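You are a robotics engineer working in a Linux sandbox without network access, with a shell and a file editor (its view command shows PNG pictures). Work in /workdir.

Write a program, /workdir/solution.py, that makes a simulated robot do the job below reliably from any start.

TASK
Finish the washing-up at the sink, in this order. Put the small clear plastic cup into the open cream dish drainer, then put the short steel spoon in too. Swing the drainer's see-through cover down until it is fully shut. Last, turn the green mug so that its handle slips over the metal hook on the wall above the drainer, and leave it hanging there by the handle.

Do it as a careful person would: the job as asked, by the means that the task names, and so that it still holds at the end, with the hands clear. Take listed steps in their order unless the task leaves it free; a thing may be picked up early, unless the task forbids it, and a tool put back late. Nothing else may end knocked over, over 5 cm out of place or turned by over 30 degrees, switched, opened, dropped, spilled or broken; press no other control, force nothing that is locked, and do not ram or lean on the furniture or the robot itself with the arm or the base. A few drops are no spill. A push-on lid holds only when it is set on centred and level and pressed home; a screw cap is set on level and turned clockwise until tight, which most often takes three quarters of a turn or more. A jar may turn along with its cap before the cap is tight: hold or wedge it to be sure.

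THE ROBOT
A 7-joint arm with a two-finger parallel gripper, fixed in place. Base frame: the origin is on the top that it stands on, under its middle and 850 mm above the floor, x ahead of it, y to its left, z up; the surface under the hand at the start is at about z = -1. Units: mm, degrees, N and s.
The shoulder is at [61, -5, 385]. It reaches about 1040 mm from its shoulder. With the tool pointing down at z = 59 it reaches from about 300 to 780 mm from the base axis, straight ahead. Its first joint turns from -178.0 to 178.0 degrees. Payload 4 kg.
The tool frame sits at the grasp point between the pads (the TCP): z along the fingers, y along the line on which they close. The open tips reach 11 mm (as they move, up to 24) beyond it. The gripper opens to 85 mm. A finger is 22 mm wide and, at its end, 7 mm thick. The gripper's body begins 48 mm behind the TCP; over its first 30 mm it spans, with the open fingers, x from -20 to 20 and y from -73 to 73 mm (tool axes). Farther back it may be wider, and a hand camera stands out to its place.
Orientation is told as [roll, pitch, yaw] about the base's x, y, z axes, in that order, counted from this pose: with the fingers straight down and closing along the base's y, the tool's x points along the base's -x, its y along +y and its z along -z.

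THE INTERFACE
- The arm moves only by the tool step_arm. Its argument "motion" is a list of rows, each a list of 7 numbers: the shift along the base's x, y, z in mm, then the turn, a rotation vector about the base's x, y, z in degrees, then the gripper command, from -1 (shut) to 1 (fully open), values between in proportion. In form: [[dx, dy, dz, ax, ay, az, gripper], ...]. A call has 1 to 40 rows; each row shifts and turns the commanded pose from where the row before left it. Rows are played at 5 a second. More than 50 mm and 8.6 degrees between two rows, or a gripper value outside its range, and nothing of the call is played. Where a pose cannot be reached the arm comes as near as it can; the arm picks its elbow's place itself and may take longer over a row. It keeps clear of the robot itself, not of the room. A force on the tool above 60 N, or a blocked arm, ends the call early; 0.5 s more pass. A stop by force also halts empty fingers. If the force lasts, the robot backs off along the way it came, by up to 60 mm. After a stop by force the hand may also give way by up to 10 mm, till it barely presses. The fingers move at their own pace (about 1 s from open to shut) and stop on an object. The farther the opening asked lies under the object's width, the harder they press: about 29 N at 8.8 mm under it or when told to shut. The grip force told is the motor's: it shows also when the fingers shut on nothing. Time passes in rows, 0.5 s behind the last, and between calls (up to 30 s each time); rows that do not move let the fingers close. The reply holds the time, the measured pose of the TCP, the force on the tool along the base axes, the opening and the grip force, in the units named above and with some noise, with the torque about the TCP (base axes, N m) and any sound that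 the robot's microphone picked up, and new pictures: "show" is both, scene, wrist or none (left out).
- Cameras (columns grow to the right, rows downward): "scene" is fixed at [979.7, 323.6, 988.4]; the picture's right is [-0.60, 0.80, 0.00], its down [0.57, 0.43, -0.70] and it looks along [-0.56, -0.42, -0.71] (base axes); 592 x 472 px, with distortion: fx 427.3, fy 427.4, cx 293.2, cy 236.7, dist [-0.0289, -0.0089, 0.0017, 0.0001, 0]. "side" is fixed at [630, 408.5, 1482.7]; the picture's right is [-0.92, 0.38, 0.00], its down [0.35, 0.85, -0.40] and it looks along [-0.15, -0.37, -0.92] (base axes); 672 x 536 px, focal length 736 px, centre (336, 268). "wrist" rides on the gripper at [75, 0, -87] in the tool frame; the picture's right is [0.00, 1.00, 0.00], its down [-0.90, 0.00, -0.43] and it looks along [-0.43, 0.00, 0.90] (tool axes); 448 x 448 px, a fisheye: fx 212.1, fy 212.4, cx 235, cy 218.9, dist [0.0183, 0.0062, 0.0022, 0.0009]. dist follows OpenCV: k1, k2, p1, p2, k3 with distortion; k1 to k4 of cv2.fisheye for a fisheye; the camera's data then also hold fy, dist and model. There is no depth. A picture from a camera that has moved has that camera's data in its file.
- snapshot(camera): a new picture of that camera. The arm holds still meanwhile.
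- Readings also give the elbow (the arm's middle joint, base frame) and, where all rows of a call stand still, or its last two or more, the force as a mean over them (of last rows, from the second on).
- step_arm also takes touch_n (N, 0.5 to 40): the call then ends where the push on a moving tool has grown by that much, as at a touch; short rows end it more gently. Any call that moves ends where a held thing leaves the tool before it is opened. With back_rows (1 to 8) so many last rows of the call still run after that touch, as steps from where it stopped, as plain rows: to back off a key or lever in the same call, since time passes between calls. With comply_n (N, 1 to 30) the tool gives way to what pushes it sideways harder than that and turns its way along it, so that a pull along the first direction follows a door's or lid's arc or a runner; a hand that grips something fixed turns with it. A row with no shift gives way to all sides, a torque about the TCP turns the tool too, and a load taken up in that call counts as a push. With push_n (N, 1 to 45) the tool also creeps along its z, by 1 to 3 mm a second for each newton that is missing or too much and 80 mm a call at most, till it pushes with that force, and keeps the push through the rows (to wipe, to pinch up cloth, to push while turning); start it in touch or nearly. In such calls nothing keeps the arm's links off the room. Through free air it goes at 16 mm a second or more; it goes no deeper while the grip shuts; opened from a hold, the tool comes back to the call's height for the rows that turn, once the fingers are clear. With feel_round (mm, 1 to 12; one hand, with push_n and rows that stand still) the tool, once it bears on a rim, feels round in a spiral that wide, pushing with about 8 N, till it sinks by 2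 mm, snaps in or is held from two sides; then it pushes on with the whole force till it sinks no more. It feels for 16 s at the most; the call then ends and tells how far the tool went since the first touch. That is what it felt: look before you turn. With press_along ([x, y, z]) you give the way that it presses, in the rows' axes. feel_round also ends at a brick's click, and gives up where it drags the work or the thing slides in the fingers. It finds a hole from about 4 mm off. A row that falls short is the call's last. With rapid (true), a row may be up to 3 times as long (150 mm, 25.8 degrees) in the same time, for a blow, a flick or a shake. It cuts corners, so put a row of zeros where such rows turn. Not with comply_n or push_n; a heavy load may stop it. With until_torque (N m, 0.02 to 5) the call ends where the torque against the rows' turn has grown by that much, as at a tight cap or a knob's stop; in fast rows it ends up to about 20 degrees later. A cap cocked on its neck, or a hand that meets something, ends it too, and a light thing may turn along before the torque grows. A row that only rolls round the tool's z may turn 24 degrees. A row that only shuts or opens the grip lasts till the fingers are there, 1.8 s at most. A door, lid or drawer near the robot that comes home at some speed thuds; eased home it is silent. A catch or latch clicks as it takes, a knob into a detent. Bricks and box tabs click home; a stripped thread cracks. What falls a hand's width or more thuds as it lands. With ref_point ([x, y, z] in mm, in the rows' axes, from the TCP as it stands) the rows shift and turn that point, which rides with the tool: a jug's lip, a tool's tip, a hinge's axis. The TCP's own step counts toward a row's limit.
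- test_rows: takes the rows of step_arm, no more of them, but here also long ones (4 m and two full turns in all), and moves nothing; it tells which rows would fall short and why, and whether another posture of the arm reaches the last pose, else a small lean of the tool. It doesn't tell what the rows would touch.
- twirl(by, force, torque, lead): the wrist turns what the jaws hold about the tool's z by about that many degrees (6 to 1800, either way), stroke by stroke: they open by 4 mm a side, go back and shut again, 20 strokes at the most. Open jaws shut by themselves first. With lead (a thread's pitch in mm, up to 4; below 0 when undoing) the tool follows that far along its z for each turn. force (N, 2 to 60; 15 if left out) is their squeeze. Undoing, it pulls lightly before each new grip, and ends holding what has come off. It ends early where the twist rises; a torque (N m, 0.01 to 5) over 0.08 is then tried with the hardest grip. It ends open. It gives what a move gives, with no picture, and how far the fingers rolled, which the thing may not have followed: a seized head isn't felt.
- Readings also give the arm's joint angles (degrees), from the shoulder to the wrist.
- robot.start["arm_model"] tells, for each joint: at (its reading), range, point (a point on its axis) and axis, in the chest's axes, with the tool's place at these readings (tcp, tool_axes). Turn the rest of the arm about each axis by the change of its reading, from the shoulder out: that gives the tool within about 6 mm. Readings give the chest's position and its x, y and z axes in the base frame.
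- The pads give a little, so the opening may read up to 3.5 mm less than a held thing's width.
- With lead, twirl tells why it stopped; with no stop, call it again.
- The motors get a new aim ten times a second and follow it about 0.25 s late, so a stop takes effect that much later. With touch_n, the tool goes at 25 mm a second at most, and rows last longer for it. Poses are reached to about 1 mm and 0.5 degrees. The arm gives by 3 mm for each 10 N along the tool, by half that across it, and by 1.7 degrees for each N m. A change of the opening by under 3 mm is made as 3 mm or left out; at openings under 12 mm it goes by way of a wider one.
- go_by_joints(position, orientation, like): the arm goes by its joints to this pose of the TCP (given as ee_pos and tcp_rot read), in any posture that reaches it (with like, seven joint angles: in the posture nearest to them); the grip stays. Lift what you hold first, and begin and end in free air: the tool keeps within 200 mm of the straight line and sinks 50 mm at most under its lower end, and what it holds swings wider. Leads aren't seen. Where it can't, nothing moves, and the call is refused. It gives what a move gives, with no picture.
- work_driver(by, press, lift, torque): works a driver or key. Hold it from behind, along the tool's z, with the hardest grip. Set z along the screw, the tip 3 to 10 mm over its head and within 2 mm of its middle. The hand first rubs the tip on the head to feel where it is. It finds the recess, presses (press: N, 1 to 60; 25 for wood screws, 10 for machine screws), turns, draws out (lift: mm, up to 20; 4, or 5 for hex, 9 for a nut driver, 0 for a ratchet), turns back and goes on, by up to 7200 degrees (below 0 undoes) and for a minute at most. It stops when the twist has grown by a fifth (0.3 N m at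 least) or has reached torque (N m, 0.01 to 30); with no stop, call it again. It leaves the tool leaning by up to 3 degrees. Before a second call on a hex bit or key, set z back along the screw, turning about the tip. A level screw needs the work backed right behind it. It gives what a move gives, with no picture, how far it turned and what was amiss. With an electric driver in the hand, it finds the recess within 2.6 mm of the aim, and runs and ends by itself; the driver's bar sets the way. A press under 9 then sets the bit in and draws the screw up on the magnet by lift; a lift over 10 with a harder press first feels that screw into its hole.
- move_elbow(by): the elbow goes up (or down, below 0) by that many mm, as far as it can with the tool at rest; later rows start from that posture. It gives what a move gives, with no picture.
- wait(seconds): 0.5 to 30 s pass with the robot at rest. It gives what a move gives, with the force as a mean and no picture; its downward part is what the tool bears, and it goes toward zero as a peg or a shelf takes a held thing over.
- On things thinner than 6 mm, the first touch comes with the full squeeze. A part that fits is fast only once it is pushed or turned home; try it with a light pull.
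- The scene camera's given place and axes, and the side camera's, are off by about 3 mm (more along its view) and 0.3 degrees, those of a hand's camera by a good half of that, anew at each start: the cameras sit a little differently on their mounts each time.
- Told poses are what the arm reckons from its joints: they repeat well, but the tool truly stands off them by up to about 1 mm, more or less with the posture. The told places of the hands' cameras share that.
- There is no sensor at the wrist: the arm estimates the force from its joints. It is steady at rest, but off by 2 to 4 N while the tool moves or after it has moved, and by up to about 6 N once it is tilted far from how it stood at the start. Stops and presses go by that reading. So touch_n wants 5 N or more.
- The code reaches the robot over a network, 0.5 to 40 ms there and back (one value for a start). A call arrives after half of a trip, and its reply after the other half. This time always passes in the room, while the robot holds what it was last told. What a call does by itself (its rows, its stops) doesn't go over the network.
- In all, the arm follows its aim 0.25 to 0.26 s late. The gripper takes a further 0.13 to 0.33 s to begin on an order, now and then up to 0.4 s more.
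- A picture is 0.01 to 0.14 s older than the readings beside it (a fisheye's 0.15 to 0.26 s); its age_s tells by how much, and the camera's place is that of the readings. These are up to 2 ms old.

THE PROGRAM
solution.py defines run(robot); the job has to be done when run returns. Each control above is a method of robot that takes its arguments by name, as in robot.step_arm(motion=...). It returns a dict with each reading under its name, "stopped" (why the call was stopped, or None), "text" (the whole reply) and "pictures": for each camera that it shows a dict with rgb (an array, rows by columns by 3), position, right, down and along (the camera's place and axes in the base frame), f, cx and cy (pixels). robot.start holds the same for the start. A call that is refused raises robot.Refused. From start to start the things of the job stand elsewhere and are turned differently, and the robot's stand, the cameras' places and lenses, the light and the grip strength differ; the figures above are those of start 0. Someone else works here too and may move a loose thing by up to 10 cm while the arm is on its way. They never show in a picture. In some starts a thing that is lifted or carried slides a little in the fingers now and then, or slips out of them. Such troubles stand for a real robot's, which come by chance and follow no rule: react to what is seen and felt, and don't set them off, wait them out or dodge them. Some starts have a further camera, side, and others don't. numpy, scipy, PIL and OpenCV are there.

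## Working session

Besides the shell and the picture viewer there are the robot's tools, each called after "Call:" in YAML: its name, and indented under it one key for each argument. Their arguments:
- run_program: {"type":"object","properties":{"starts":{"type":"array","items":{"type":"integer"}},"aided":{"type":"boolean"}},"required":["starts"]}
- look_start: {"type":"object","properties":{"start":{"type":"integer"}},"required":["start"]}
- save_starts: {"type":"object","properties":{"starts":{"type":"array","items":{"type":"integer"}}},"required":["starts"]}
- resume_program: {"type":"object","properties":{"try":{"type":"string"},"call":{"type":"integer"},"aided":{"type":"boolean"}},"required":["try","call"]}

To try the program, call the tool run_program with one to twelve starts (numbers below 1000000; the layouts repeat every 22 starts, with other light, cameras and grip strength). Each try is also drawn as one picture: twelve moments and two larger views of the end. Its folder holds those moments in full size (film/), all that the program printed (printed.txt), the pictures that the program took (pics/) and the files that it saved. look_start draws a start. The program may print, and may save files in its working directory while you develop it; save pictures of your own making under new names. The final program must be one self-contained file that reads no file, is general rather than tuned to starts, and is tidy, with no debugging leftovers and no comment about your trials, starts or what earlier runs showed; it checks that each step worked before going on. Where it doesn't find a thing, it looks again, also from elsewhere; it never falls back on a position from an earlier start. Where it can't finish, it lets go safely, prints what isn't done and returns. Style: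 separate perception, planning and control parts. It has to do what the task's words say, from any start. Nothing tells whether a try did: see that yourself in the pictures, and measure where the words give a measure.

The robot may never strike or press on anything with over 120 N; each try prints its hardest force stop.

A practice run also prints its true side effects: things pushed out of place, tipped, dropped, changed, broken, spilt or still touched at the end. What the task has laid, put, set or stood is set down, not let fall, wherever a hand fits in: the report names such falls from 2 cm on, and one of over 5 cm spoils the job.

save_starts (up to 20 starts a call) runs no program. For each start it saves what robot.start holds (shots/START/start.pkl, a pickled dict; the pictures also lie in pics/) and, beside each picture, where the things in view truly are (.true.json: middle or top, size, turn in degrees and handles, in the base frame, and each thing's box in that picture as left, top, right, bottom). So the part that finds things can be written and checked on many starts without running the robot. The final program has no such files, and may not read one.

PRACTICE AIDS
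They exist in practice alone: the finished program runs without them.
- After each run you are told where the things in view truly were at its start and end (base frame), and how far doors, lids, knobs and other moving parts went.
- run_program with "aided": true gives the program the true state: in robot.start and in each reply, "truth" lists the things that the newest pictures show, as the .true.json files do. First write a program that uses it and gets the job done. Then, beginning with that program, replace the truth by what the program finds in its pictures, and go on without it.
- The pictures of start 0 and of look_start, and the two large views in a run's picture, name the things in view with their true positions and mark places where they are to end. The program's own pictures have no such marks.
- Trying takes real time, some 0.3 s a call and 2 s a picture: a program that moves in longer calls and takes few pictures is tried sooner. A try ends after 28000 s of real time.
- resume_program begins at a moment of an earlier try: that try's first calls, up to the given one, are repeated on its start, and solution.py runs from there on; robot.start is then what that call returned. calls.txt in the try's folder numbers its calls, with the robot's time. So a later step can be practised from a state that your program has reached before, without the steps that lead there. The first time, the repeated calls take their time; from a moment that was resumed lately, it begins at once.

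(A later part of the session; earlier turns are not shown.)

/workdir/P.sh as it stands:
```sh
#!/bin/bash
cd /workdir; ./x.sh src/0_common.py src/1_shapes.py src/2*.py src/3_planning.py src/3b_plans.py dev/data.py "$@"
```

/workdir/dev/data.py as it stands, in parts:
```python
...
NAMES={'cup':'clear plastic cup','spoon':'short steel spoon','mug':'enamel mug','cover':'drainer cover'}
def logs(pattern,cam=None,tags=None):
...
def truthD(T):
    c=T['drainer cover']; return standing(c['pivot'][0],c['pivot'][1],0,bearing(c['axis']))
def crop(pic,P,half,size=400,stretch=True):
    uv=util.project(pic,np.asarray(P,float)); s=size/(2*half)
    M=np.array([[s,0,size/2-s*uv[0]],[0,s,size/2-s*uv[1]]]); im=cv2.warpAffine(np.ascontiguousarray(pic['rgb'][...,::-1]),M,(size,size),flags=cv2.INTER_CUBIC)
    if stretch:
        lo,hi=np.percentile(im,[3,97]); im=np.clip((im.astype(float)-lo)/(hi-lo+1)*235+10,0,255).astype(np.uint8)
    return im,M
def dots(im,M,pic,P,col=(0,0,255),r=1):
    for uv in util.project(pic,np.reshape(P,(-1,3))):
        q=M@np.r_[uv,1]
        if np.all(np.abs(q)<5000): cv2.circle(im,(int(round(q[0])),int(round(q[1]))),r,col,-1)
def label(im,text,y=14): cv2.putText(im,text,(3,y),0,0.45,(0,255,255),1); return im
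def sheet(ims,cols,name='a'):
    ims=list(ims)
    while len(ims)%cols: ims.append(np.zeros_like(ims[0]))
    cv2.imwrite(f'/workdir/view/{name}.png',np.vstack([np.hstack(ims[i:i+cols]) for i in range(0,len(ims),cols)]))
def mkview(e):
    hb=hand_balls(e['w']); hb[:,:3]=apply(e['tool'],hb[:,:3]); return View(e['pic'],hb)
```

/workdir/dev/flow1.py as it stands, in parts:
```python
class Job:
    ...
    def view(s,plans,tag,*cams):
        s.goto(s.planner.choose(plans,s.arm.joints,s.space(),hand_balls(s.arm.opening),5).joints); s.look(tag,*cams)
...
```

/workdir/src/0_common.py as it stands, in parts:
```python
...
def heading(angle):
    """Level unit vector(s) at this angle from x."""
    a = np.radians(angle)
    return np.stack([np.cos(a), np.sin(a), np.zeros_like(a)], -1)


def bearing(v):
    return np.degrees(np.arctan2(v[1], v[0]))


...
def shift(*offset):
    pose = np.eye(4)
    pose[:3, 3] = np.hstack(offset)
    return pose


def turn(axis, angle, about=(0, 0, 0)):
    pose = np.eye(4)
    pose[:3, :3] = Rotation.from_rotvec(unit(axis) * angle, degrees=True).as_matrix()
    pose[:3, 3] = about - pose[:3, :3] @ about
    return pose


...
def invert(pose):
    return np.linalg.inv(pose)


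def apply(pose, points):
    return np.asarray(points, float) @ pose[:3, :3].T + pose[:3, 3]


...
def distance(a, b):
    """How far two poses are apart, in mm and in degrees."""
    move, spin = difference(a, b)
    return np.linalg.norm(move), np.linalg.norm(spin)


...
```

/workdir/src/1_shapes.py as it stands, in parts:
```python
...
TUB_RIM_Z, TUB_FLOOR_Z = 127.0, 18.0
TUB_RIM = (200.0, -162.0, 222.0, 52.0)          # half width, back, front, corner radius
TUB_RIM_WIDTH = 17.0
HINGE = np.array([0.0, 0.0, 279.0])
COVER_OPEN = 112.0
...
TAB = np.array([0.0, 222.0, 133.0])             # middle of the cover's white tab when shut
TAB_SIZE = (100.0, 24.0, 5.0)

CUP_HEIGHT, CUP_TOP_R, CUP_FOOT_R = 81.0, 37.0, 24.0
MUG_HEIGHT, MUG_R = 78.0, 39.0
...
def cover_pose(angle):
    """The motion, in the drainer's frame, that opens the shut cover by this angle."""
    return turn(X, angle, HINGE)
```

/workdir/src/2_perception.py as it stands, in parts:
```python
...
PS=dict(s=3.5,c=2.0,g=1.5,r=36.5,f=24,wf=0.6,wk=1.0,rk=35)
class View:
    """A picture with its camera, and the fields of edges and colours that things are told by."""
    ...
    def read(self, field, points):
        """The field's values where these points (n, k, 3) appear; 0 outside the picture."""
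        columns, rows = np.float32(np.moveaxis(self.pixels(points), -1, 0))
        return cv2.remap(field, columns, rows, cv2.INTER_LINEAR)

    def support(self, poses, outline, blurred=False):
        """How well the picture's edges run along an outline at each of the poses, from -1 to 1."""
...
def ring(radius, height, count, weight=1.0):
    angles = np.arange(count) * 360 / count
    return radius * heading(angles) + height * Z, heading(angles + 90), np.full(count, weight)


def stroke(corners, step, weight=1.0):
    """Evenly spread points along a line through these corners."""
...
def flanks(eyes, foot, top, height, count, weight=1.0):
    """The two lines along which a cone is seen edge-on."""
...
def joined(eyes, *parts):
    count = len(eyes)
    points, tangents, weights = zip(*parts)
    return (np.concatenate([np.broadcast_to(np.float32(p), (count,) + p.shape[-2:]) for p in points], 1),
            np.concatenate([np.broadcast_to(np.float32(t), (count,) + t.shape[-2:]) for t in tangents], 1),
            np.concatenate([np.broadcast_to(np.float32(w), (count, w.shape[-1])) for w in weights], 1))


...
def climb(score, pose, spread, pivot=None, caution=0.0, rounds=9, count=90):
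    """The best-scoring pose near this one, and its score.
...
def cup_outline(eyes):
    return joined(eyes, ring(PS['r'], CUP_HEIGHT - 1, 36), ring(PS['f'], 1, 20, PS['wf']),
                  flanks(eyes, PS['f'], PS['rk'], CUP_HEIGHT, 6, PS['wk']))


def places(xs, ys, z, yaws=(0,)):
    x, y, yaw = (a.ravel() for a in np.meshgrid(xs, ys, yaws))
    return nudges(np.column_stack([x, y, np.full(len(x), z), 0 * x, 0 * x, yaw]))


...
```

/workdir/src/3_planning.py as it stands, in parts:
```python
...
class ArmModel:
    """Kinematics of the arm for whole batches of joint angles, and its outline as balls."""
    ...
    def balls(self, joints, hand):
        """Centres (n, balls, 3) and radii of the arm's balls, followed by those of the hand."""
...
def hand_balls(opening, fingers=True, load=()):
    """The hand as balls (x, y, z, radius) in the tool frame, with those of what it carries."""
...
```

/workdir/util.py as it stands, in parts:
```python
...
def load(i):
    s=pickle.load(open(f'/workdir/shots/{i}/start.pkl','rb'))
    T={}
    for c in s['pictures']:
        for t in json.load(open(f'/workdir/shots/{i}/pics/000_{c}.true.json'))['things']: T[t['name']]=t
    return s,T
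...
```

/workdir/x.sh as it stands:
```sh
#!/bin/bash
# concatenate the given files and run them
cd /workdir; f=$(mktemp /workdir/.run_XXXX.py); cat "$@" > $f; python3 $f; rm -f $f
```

View /workdir/view/a.png

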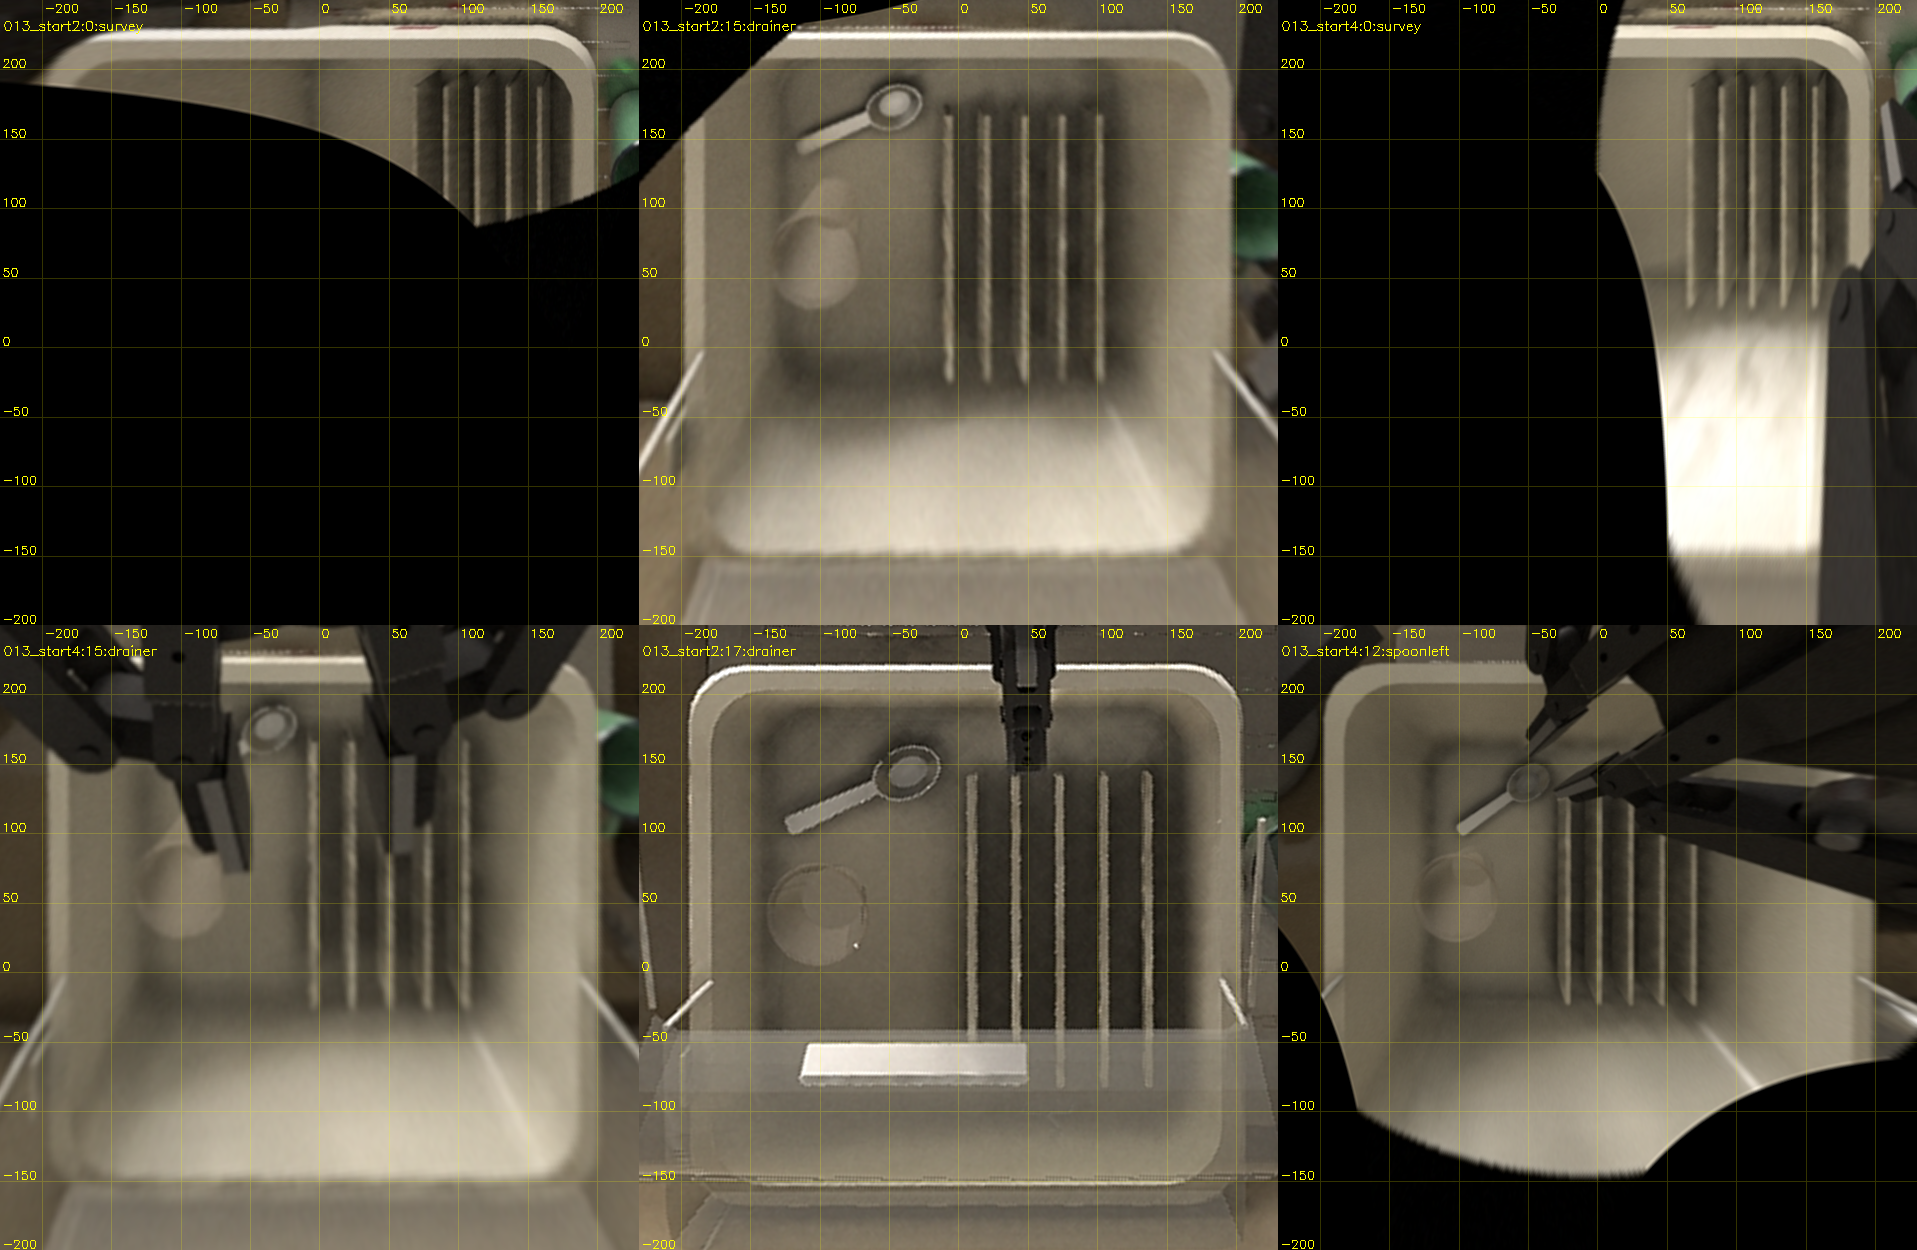

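```bash
cd /workdir; sed -i "s/PS=dict(.*/PS=dict(s=3,c=2.0,g=0.8,r=36.7,f=24.5,wf=0.8,wk=1.0,rk=35.5)/" src/2_perception.py; cat > dev/p6.py <<'EOF'
E=[(mkview(e),truthD(e['T'])) for e in logs('013_start[23456]','wrist',['survey','drainer','spoonleft','cupleft','cupover','spoonover','mugview','cuplifted','spoonlifted'])]
print(len(E))
def rr(half,back,front,r,z):
    c=[(half-r,front-r),(-half+r,front-r),(-half+r,back+r),(half-r,back+r)]; P=[]
    for k,(x,y) in enumerate(c): P+=list(np.array([x,y,z])+r*heading(90*k+np.arange(0,91,15.)))
    return P+P[:1]
def sc(part):
    return np.mean([v.support(D[None],lambda eyes:joined(eyes,*part))[0] for v,D in E])
def scan(name,f,A,B):
    print(name); print('     ',' '.join(f'{b:4.0f}' for b in B))
    for a in A: print(f'{a:5.0f}',' '.join(f'{100*sc(f(a,b)):4.0f}' for b in B))
scan('front y,z',lambda y,z:[stroke([(-140,y,z),(140,y,z)],20)],np.arange(200,230,2),np.arange(108,136,2))
scan('right x,z',lambda x,z:[stroke([(x,0,z),(x,160,z)],20)],np.arange(178,206,2),np.arange(108,136,2))
scan('left x,z',lambda x,z:[stroke([(-x,0,z),(-x,160,z)],20)],np.arange(178,206,2),np.arange(108,136,2))
scan('ribs x0,z',lambda x,z:[stroke([(x+32*k,-60,z),(x+32*k,120,z)],30) for k in range(5)],np.arange(0,18,2),np.arange(44,72,2))
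EOF
./P.sh dev/p6.py
```

```text
46
front y,z
       108  110  112  114  116  118  120  122  124  126  128  130  132  134
  200   17   15   12   10    9    9    9    7    5    3    2    2    2    3
  202   16   17   17   15   13   12   11   10    8    6    5    6    6    5
  204   12   14   15   16   16   16   15   14   13   12   11    9    9   11
  206    9   11   12   13   14   15   17   19   21   20   18   17   16   14
  208    7    8    9   10   11   12   15   20   24   28   29   25   18   12
  210    6    7    9   10   11   13   14   17   21   26   27   25   20   15
  212    9    9   10   13   15   16   16   16   15   15   16   19   20   19
  214   18   17   17   17   18   19   17   14   10    8    9   12   15   17
  216   25   25   24   23   22   21   18   15   11    9    8    9   11   13
  218   25   26   28   28   26   24   22   19   16   13   10    9   10   14
  220   23   25   25   25   24   24   25   25   24   21   18   16   15   14
  222   23   22   20   20   20   20   23   25   28   30   29   25   18   13
  224   23   22   20   19   17   18   19   22   26   30   31   28   23   19
  226   21   21   21   21   21   21   20   21   22   22   23   24   24   22
  228   17   18   20   22   24   25   24   22   19   17   17   19   20   20
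right x,z
       108  110  112  114  116  118  120  122  124  126  128  130  132  134
  178   15   16   16   17   17   17   16   14   13   12   11   12   13   13
  180   13   14   14   15   16   16   17   16   16   16   16   16   14   13
  182   10   10   10   11   11   12   14   15   16   18   19   18   16   13
  184    8    8    7    7    7    8    9   11   14   16   16   15   14   13
  186    9    8    7    6    6    7    8    8    9   10   10   10   11   12
  188   10    9    9    9    9    9    8    7    6    6    6    7    9   12
  190   10   11   12   12   11    9    7    6    5    5    5    6    8   10
  192   11   12   12   12   12   10    9    7    6    6    7    8    9   10
  194   13   12   11   11   11   11   11   12   12   12   12   12   12   10
  196   14   13   11   10   10   11   13   15   17   18   18   17   14   10
  198   14   13   12   11   11   13   15   17   19   20   20   17   14   10
  200   13   12   12   12   14   16   18   18   18   17   16   13   11   10
  202    9   10   11   13   16   18   18   17   15   13   10    8    7    8
  204    8    9   12   15   16   17   16   14   12    9    7    6    5    5
left x,z
       108  110  112  114  116  118  120  122  124  126  128  130  132  134
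  178   -1   -1   -1   -1    0    0    1    3    5   10   16   21   23   21
  180   -1   -1   -1   -0    0    1    3    6   10   16   22   24   22   19
  182   -1   -1   -0    1    2    3    6   10   15   21   25   23   20   17
  184   -1    0    1    2    4    6   10   14   20   24   24   20   17   17
  186    1    2    3    4    6    9   13   18   22   23   20   16   16   18
  188    3    3    5    7    9   12   16   20   21   19   16   15   17   19
  190    4    6    7    9   11   14   18   19   18   16   15   17   20   19
  192    7    8    9   10   12   16   18   17   16   15   17   20   21   18
  194    8    9    9   11   14   16   16   16   16   17   21   22   20   15
  196    8    9    9   11   14   16   16   17   18   21   22   21   16   10
  198    8    8    9   13   15   17   17   18   21   22   22   17   12    6
  200    7    8   11   14   17   18   19   20   22   22   18   12    8    4
  202    7    9   13   17   19   19   20   21   21   18   13    8    5    2
  204    9   13   16   19   19   19   20   20   18   13    9    6    3    1
ribs x0,z
        44   46   48   50   52   54   56   58   60   62   64   66   68   70
    0   45   47   48   49   50   50   48   46   44   42   40   37   35   32
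    2   48   51   54   55   55   53   51   48   44   42   39   37   35   33
    4   49   53   55   56   56   54   51   47   44   41   38   36   35   33
    6   47   50   52   53   52   51   48   46   43   41   38   37   35   34
    8   43   44   45   45   45   45   44   43   42   41   39   38   37   35
   10   37   37   37   37   38   39   40   41   41   41   40   39   37   35
   12   33   32   31   31   32   34   36   38   39   39   39   38   36   34
   14   31   30   29   28   28   30   31   33   35   37   37   37   36   34
   16   33   31   30   28   27   26   27   29   31   32   34   34   34   33
```

```bash
cd /workdir; python3 - <<'EOF'
s=open('dev/p6.py').read().split("scan('front")[0]
s+='''
scan('ribs x0,pitch*10',lambda x,p:[stroke([(x+p/10*k,-60,51),(x+p/10*k,120,51)],30) for k in range(5)],np.arange(-2,10,1),np.arange(305,350,5))
scan('back y,z',lambda y,z:[stroke([(-140,y,z),(140,y,z)],20)],np.arange(-170,-140,2),np.arange(118,136,2))
scan('corner r, inner',lambda r,i:[stroke(rr(197.5-i,-163+i,223-i,r-i,127)[:7],8),stroke(rr(197.5-i,-163+i,223-i,r-i,127)[7:14],8)],np.arange(40,66,3),[0,14.5])
scan('post x,y',lambda x,y:[stroke([(x,y,140),(x,y,260)],20),stroke([(-x,y,140),(-x,y,260)],20)],np.arange(180,196,2),np.arange(-8,9,2))
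'''
open('dev/p7.py','w').write(s)
EOF
./P.sh dev/p7.py; cat > dev/p8.py <<'EOF'
ims=[]
for e in list(logs('013_start[2346]','wrist',['drainer']))+list(logs('013_start[2346]','wrist',['tabhover']))[::2]+list(logs('013_start[2346]','wrist',['tableft']))+list(logs('013_start[2346]','wrist',['shut'])):
    D=truthD(e['T']); a=e['T'][NAMES['cover']]['now'] if 0 else (112 if e['tag'] in('drainer','tabhover') else 0)
    C=D@cover_pose(a); im,M=crop(e['pic'],apply(C,TAB),150 if e['tag'][:3]=='tab' else 80,460,False)
    for sx,sy,sz in itertools.product((-1,1),repeat=3): dots(im,M,e['pic'],apply(C,TAB+np.array(TAB_SIZE)/2*[sx,sy,sz]),r=2)
    ims.append(label(im,e['id']))
print(e['T'][NAMES['cover']])
sheet(ims,4)
EOF
./P.sh dev/p8.py
```

```text
46
ribs x0,pitch*10
       305  310  315  320  325  330  335  340  345
   -2   38   38   39   41   46   51   55   58   60
   -1   40   40   42   46   51   55   59   60   61
    0   41   43   45   50   54   58   60   61   60
    1   43   45   49   53   57   59   61   60   58
    2   44   47   51   55   58   59   60   58   55
    3   46   50   53   56   58   59   58   56   52
    4   48   51   54   57   58   57   55   52   47
    5   49   52   54   56   56   54   51   47   42
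    6   48   51   52   53   52   49   45   40   36
    7   47   49   50   49   47   44   39   34   30
    8   46   47   47   45   42   38   33   29   26
    9   44   45   44   41   38   33   28   25   23
back y,z
       118  120  122  124  126  128  130  132  134
 -170   14   13   12   11   10   11   13   14   13
 -168   14   14   13   11   10   10   12   13   13
 -166   14   15   14   12   10   10   11   12   13
 -164   14   15   15   13   11   10   10   11   12
 -162   13   15   16   14   12   10    9   11   12
 -160   12   15   17   16   13   10    9   10   11
 -158   11   14   17   17   14   11    9   10   11
 -156    9   13   16   18   16   13   10    9   10
 -154    8   11   15   18   17   14   11    9   10
 -152    6   10   14   17   18   16   12   10   10
 -150    5    8   12   17   18   17   14   11   10
 -148    4    6   10   15   18   18   15   12   10
 -146    3    5    8   13   17   18   16   13   11
 -144    3    4    6   11   16   18   17   14   12
 -142    3    3    5    9   14   17   18   15   13
corner r, inner
         0   14
   40   26    7
   43   26   11
   46   24   18
   49   22   25
   52   19   29
   55   17   30
   58   16   27
   61   15   24
   64   14   22
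post x,y
        -8   -6   -4   -2    0    2    4    6    8
  180    9   12   13   15   15   15   14   12   11
  182   10   13   14   15   15   15   14   13   10
  184   10   12   13   14   15   15   14   11    9
  186   10   11   12   13   13   13   11    9    7
  188   10   11   11   11   11   10    8    6    4
  190   10   10    9    9    7    6    5    3    2
  192    9    8    7    6    4    2    2    2    1
  194    7    6    4    3    2    1    1    1    0
{'name': 'drainer cover', 'centre': [366.0, 310.0, 221.0], 'handles': [[296.0, 379.0, 133.0]], 'moves': 'turns', 'axis': [0.71, 0.71, 0.0], 'pivot': [457.0, 218.0, 279.0], 'now': -0.0, 'shut_open': [0.0, 112.0]}
```

View /workdir/view/a.png

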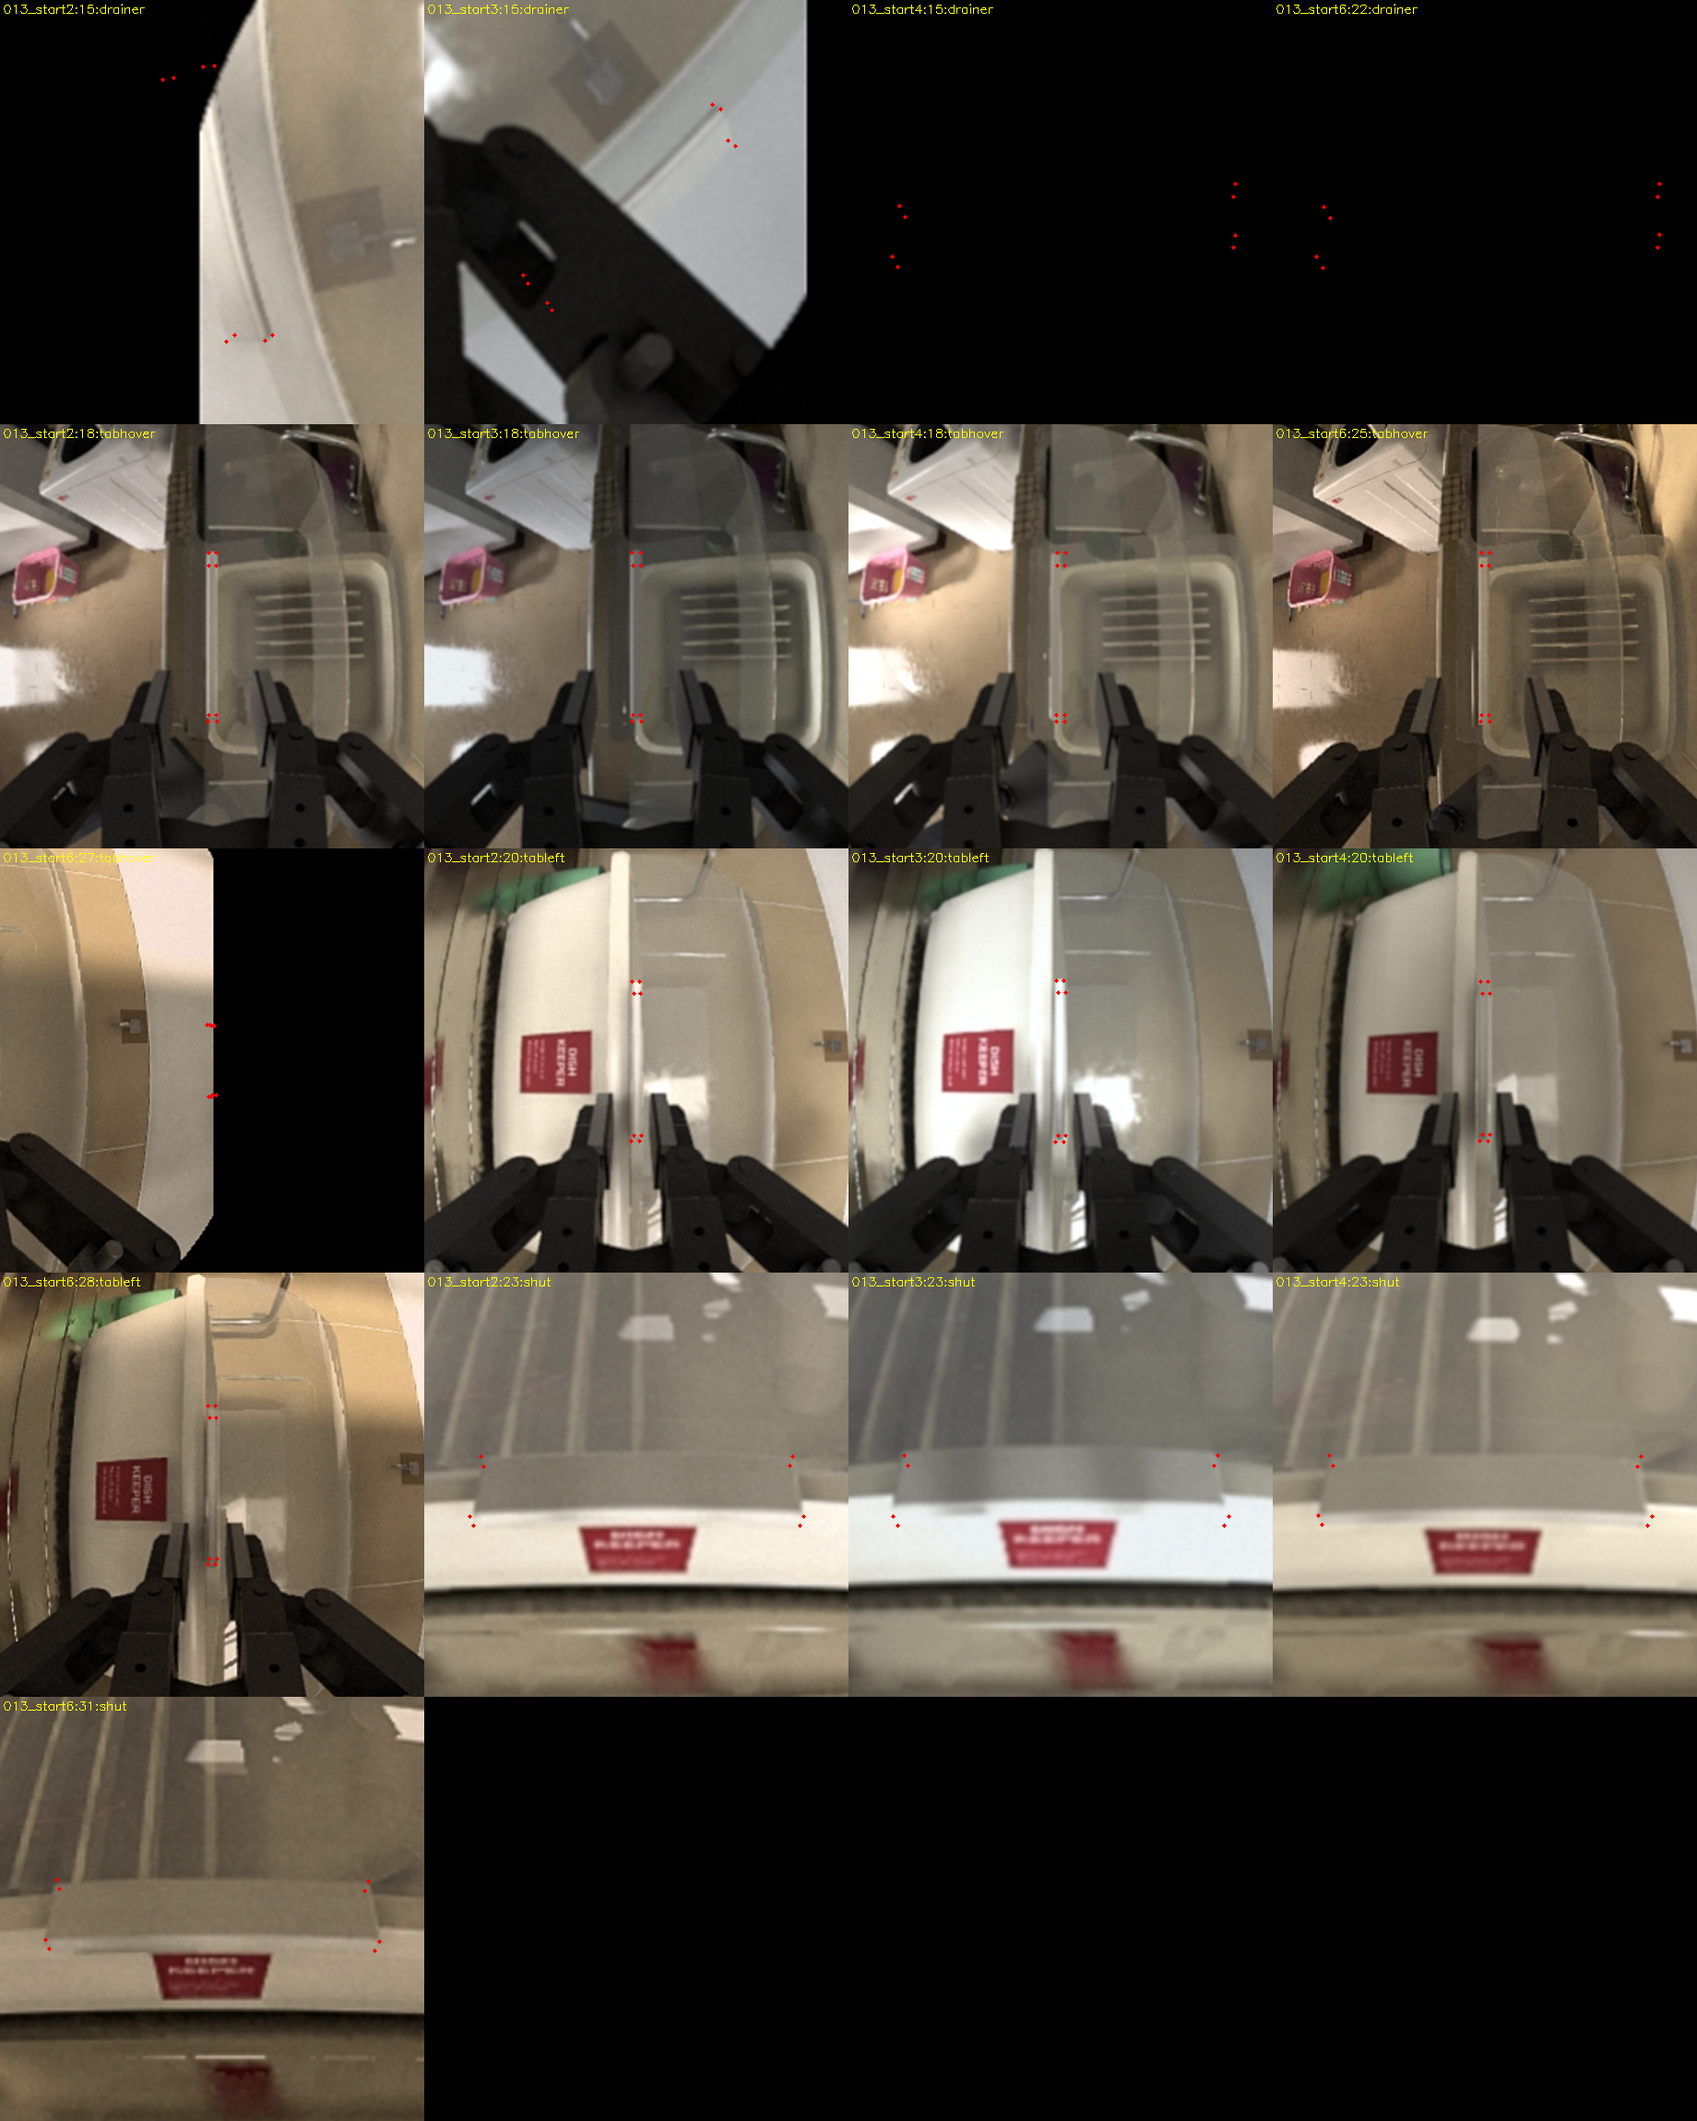

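```bash
cd /workdir; python3 - <<'EOF'
s=open('src/1_shapes.py').read()
s=s.replace("""TUB_RIM = (200.0, -162.0, 222.0, 52.0)          # half width, back, front, corner radius
TUB_RIM_WIDTH = 17.0
""","""TUB_RIM = (198.0, -163.0, 223.0, 52.0)          # half width, back, front, corner radius
TUB_RIM_WIDTH = 14.5
RIBS_X, RIBS_Y, RIBS_Z = 0.5 + 33.7 * np.arange(5), (-90.0, 145.0), 51.0
""")
s=s.replace("CUP_HEIGHT, CUP_TOP_R, CUP_FOOT_R = 81.0, 37.0, 24.0","CUP_HEIGHT, CUP_TOP_R, CUP_FOOT_R = 81.0, 36.7, 24.5")
open('src/1_shapes.py','w').write(s)
s=open('src/2_perception.py').read()
s=s.replace("PS=dict(s=3,c=2.0,g=0.8,r=36.7,f=24.5,wf=0.8,wk=1.0,rk=35.5)\n","").replace("PS['s']","3").replace("PS['c']","2").replace("PS['g']","0.8")
s=s.replace("""    return joined(eyes, ring(PS['r'], CUP_HEIGHT - 1, 36), ring(PS['f'], 1, 20, PS['wf']),
                  flanks(eyes, PS['f'], PS['rk'], CUP_HEIGHT, 6, PS['wk']))""","""    return joined(eyes, ring(CUP_TOP_R, CUP_HEIGHT - 1, 36), ring(CUP_FOOT_R, 1, 20, 0.8),
                  flanks(eyes, CUP_FOOT_R, CUP_TOP_R - 1.2, CUP_HEIGHT, 6))""")
s+='''

def fixed(*parts):
    """The outline of lines that look the same from everywhere."""
    lines = [np.float32(np.concatenate(arrays)) for arrays in zip(*parts)]
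    return lambda eyes: lines


def rim_line(inset):
    half, back, front, radius = TUB_RIM
    centres = [(half - radius, front - radius), (radius - half, front - radius),
               (radius - half, back + radius), (half - radius, back + radius)]
    line = [(*centre, TUB_RIM_Z) + (radius - inset) * heading(90 * quarter + angle)
            for quarter, centre in enumerate(centres) for angle in range(0, 91, 15)]
    return line + line[:1]


def rectangle(middle, first, second):
    return [middle + a * first / 2 + b * second / 2 for a, b in ((1, 1), (-1, 1), (-1, -1), (1, -1), (1, 1))]


RIM_OUTLINE = fixed(stroke(rim_line(TUB_RIM_WIDTH / 2), 36))
DRAINER_OUTLINE = fixed(stroke(rim_line(0), 18), stroke(rim_line(TUB_RIM_WIDTH), 18),
                        *(stroke([(x, y, RIBS_Z) for y in RIBS_Y], 24) for x in RIBS_X))
COVER_OUTLINE = fixed(stroke(rectangle(TAB + 2 * Z, TAB_SIZE[0] * X, TAB_SIZE[1] * Y), 6),
                      *(stroke([(x, 0, 140), (x, 0, 240)], 12) for x in (-186, 186)))


def backing(views, outline, blurred=False):
    """A score for poses: the outline's mean support in these views."""
    return lambda poses: np.mean([view.support(poses, outline, blurred) for view in views], 0)


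def find_drainer(view):
    """The drainer's frame, from anywhere within the arm's reach, and how well it fits."""
    centre = shift(0, (TUB_RIM[1] + TUB_RIM[2]) / 2, 0)
    poses = places(np.arange(0, 900, 14), np.arange(-700, 700, 14), 0, range(0, 90, 5)) @ invert(centre)
    poses = poses[np.hypot(poses[:, 0, 3], poses[:, 1, 3]) < 900]
    scores = np.concatenate([view.support(part, RIM_OUTLINE, True) for part in np.array_split(poses, 12)])
    fits = [climb(backing([view], DRAINER_OUTLINE, True), poses[index] @ centre @ turn(Z, quarter) @ invert(centre),
                  (8, 8, 0, 0, 0, 2.5), rounds=5, count=42)
            for index in peaks(poses, scores, 4, 40) for quarter in (0, 90, 180, 270)]
    fits = [climb(backing([view], DRAINER_OUTLINE), pose, (4, 4, 0, 0, 0, 1)) for pose, _ in sorted(fits, key=lambda fit: -fit[1])[:6]]
    return fits
'''
open('src/2_perception.py','w').write(s)
EOF
cat >> dev/data.py <<'EOF'
def startviews(i):
    s,T=util.load(i); m=ArmModel(s); c,r=m.balls(np.array([s['joint angles']],float),hand_balls(85)); B=np.column_stack([c[0],r])
    return {k:View(p,B) for k,p in s['pictures'].items()},T,s
def perr(D,p):
    d=invert(D)@p; return np.r_[d[:3,3],bearing(d[:3,0])]
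EOF
cat > dev/p9.py <<'EOF'
for i in range(28):
    V,T,s=startviews(i); D=truthD(T); out=f'{i:2d}'
    for k in ('scene','side'):
        if k not in V: continue
        t0=time.time(); F=sorted(find_drainer(V[k]),key=lambda f:-f[1]); p,sc=F[0]; other=max([f[1] for f in F if distance(f[0],p)[0]>25 or distance(f[0],p)[1]>10],default=0)
        A=np.arange(0,130,1.); cs=V[k].support(np.array([p@cover_pose(a) for a in A]),COVER_OUTLINE,True)
        out+=f' | {k} {sc:.2f} other {other:.2f} err {perr(D,p)[[0,1,3]]} cover {A[cs.argmax()]} {cs.max():.2f} 2nd {cs[np.abs(A-A[cs.argmax()])>10].max():.2f} t {time.time()-t0:.1f}'
    print(out)
EOF
./P.sh dev/p9.py
```

```text
 0 | scene 0.67 other 0.51 err [-2.3 -0.4  0.1] cover 0.0 0.51 2nd 0.50 t 0.3 | side 0.72 other 0.55 err [-2.1 -3.1  0.1] cover 111.0 0.54 2nd 0.46 t 0.3
 1 | scene 0.66 other 0.54 err [-0.1 -9.   0.6] cover 111.0 0.48 2nd 0.44 t 0.3 | side 0.66 other 0.51 err [ 3.4  0.7 -0.3] cover 112.0 0.48 2nd 0.46 t 0.3
 2 | scene 0.67 other 0.56 err [ 6.9 -9.6 -0.2] cover 111.0 0.48 2nd 0.35 t 0.2 | side 0.67 other 0.52 err [ 4.9 -5.1 -0. ] cover 111.0 0.52 2nd 0.39 t 0.3
 3 | scene 0.68 other 0.53 err [-6.1 -6.5  0. ] cover 111.0 0.50 2nd 0.49 t 0.3 | side 0.64 other 0.47 err [-2.8  1.9 -0. ] cover 111.0 0.57 2nd 0.47 t 0.3
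 4 | scene 0.71 other 0.60 err [ 2.2 -5.  -0.2] cover 111.0 0.41 2nd 0.36 t 0.3 | side 0.72 other 0.56 err [ 4.4 -3.4 -0.1] cover 111.0 0.57 2nd 0.44 t 0.3
 5 | scene 0.62 other 0.50 err [ 4.7  2.8 -0.1] cover 112.0 0.43 2nd 0.41 t 0.3 | side 0.69 other 0.50 err [ 0.6 -3.9  0.2] cover 111.0 0.45 2nd 0.41 t 0.3
 6 | scene 0.65 other 0.51 err [ 0.5 -2.7 -0. ] cover 112.0 0.49 2nd 0.41 t 0.3 | side 0.65 other 0.49 err [ 5.7  0.5 -0. ] cover 111.0 0.51 2nd 0.40 t 0.3
 7 | scene 0.68 other 0.55 err [ 9.2 -1.1  0.3] cover 111.0 0.47 2nd 0.44 t 0.3 | side 0.69 other 0.49 err [-0.5 -1.7 -0.1] cover 111.0 0.51 2nd 0.43 t 0.3
 8 | scene 0.69 other 0.53 err [-8.9 -9.1 -0.1] cover 112.0 0.54 2nd 0.49 t 0.3 | side 0.70 other 0.56 err [ 0.  -0.4  0.1] cover 111.0 0.55 2nd 0.40 t 0.2
 9 | scene 0.63 other 0.48 err [-0.1 -7.4 -0.2] cover 112.0 0.47 2nd 0.42 t 0.3 | side 0.70 other 0.49 err [0.6 1.  0.2] cover 111.0 0.62 2nd 0.43 t 0.3
10 | scene 0.62 other 0.47 err [-7.4 -0.8 -0.2] cover 111.0 0.48 2nd 0.42 t 0.2 | side 0.68 other 0.53 err [-1.6  5.6  0. ] cover 111.0 0.49 2nd 0.39 t 0.3
11 | scene 0.66 other 0.50 err [7.4 0.3 0.4] cover 112.0 0.50 2nd 0.44 t 0.3 | side 0.66 other 0.51 err [-0.1  1.5 -0.1] cover 111.0 0.46 2nd 0.38 t 0.3
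12 | scene 0.62 other 0.55 err [5.2 3.4 0.2] cover 0.0 0.43 2nd 0.43 t 0.3 | side 0.68 other 0.50 err [-0.7  2.3 -0.3] cover 111.0 0.47 2nd 0.38 t 0.3
13 | scene 0.65 other 0.51 err [-2.6  1.9 -0.2] cover 0.0 0.44 2nd 0.42 t 0.3 | side 0.66 other 0.52 err [ 5.2 -2.1 -0.2] cover 111.0 0.50 2nd 0.43 t 0.3
14 | scene 0.63 other 0.55 err [-11.   -9.5   0. ] cover 0.0 0.43 2nd 0.37 t 0.3 | side 0.60 other 0.46 err [-1.2 -1.6 -0.3] cover 111.0 0.51 2nd 0.37 t 0.3
15 | scene 0.68 other 0.55 err [-5.9  1.3  0.3] cover 0.0 0.47 2nd 0.43 t 0.3 | side 0.69 other 0.52 err [-1.  -4.1 -0.3] cover 111.0 0.51 2nd 0.41 t 0.3
16 | scene 0.72 other 0.60 err [-10.3  -3.3  -0.3] cover 111.0 0.41 2nd 0.36 t 0.3 | side 0.57 other 0.45 err [-3.3  7.   0.2] cover 114.0 0.47 2nd 0.40 t 0.3
17 | scene 0.67 other 0.52 err [ 7.7 -2.8  0.2] cover 0.0 0.50 2nd 0.49 t 0.3 | side 0.68 other 0.53 err [-2.6 -2.6 -0.1] cover 111.0 0.55 2nd 0.45 t 0.3
18 | scene 0.70 other 0.55 err [ 0.  -3.1  0.3] cover 111.0 0.51 2nd 0.43 t 0.3 | side 0.73 other 0.56 err [ 0.5 -4.7 -0.1] cover 111.0 0.56 2nd 0.43 t 0.3
19 | scene 0.65 other 0.50 err [-1.7 -9.9  0. ] cover 111.0 0.48 2nd 0.42 t 0.2 | side 0.63 other 0.43 err [ 1.6 -2.4 -0.1] cover 111.0 0.45 2nd 0.36 t 0.2
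20 | scene 0.63 other 0.49 err [ 3.6 -2.9 -0.4] cover 111.0 0.52 2nd 0.37 t 0.3 | side 0.51 other 0.49 err [ 1.8 11.4 -0.6] cover 114.0 0.50 2nd 0.41 t 0.3
21 | scene 0.68 other 0.52 err [-2.9 -5.5  0.3] cover 111.0 0.48 2nd 0.45 t 0.3 | side 0.71 other 0.56 err [0.6 0.7 0.4] cover 111.0 0.57 2nd 0.44 t 0.3
22 | scene 0.62 other 0.50 err [ 2.2  2.7 -0.5] cover 111.0 0.48 2nd 0.35 t 0.3 | side 0.69 other 0.50 err [-3.8 -2.7  0.1] cover 111.0 0.50 2nd 0.46 t 0.3
23 | scene 0.64 other 0.51 err [-6.3  1.4  0.2] cover 112.0 0.46 2nd 0.43 t 0.3 | side 0.67 other 0.50 err [-5.7 -6.6  0. ] cover 111.0 0.55 2nd 0.39 t 0.3
24 | scene 0.66 other 0.50 err [ 8.6 -1.4  0.2] cover 111.0 0.51 2nd 0.46 t 0.3 | side 0.69 other 0.53 err [ 1.6 -5.6 -0.1] cover 111.0 0.53 2nd 0.37 t 0.3
25 | scene 0.66 other 0.52 err [ 1.6 -0.4  0.6] cover 0.0 0.48 2nd 0.47 t 0.3 | side 0.70 other 0.55 err [ 2.6 -0.6 -0.4] cover 111.0 0.48 2nd 0.40 t 0.3
26 | scene 0.57 other 0.43 err [ 3.2  0.3 -0.1] cover 111.0 0.49 2nd 0.42 t 0.3 | side 0.67 other 0.50 err [ 2.7  2.6 -0. ] cover 111.0 0.43 2nd 0.37 t 0.3
27 | scene 0.68 other 0.57 err [-2.1 -5.1 -0.4] cover 75.0 0.50 2nd 0.49 t 0.3 | side 0.65 other 0.48 err [ 0.3 -2.4 -0.4] cover 111.0 0.47 2nd 0.40 t 0.3
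```

```bash
cd /workdir; cat > dev/p10.py <<'EOF'
ims=[]
for i in (0,12,14,27,9,4):
    V,T,s=startviews(i); p=max(find_drainer(V['scene']),key=lambda f:f[1])[0]; pic=s['pictures']['scene']
    im,M=crop(pic,apply(p,(0,30,340)),130,620); dots(im,M,pic,apply(p@cover_pose(112),COVER_OUTLINE(0)[0])); ims.append(label(im,str(i)))
sheet(ims,3)
EOF
./P.sh dev/p10.py
```

```text
(no output)
```

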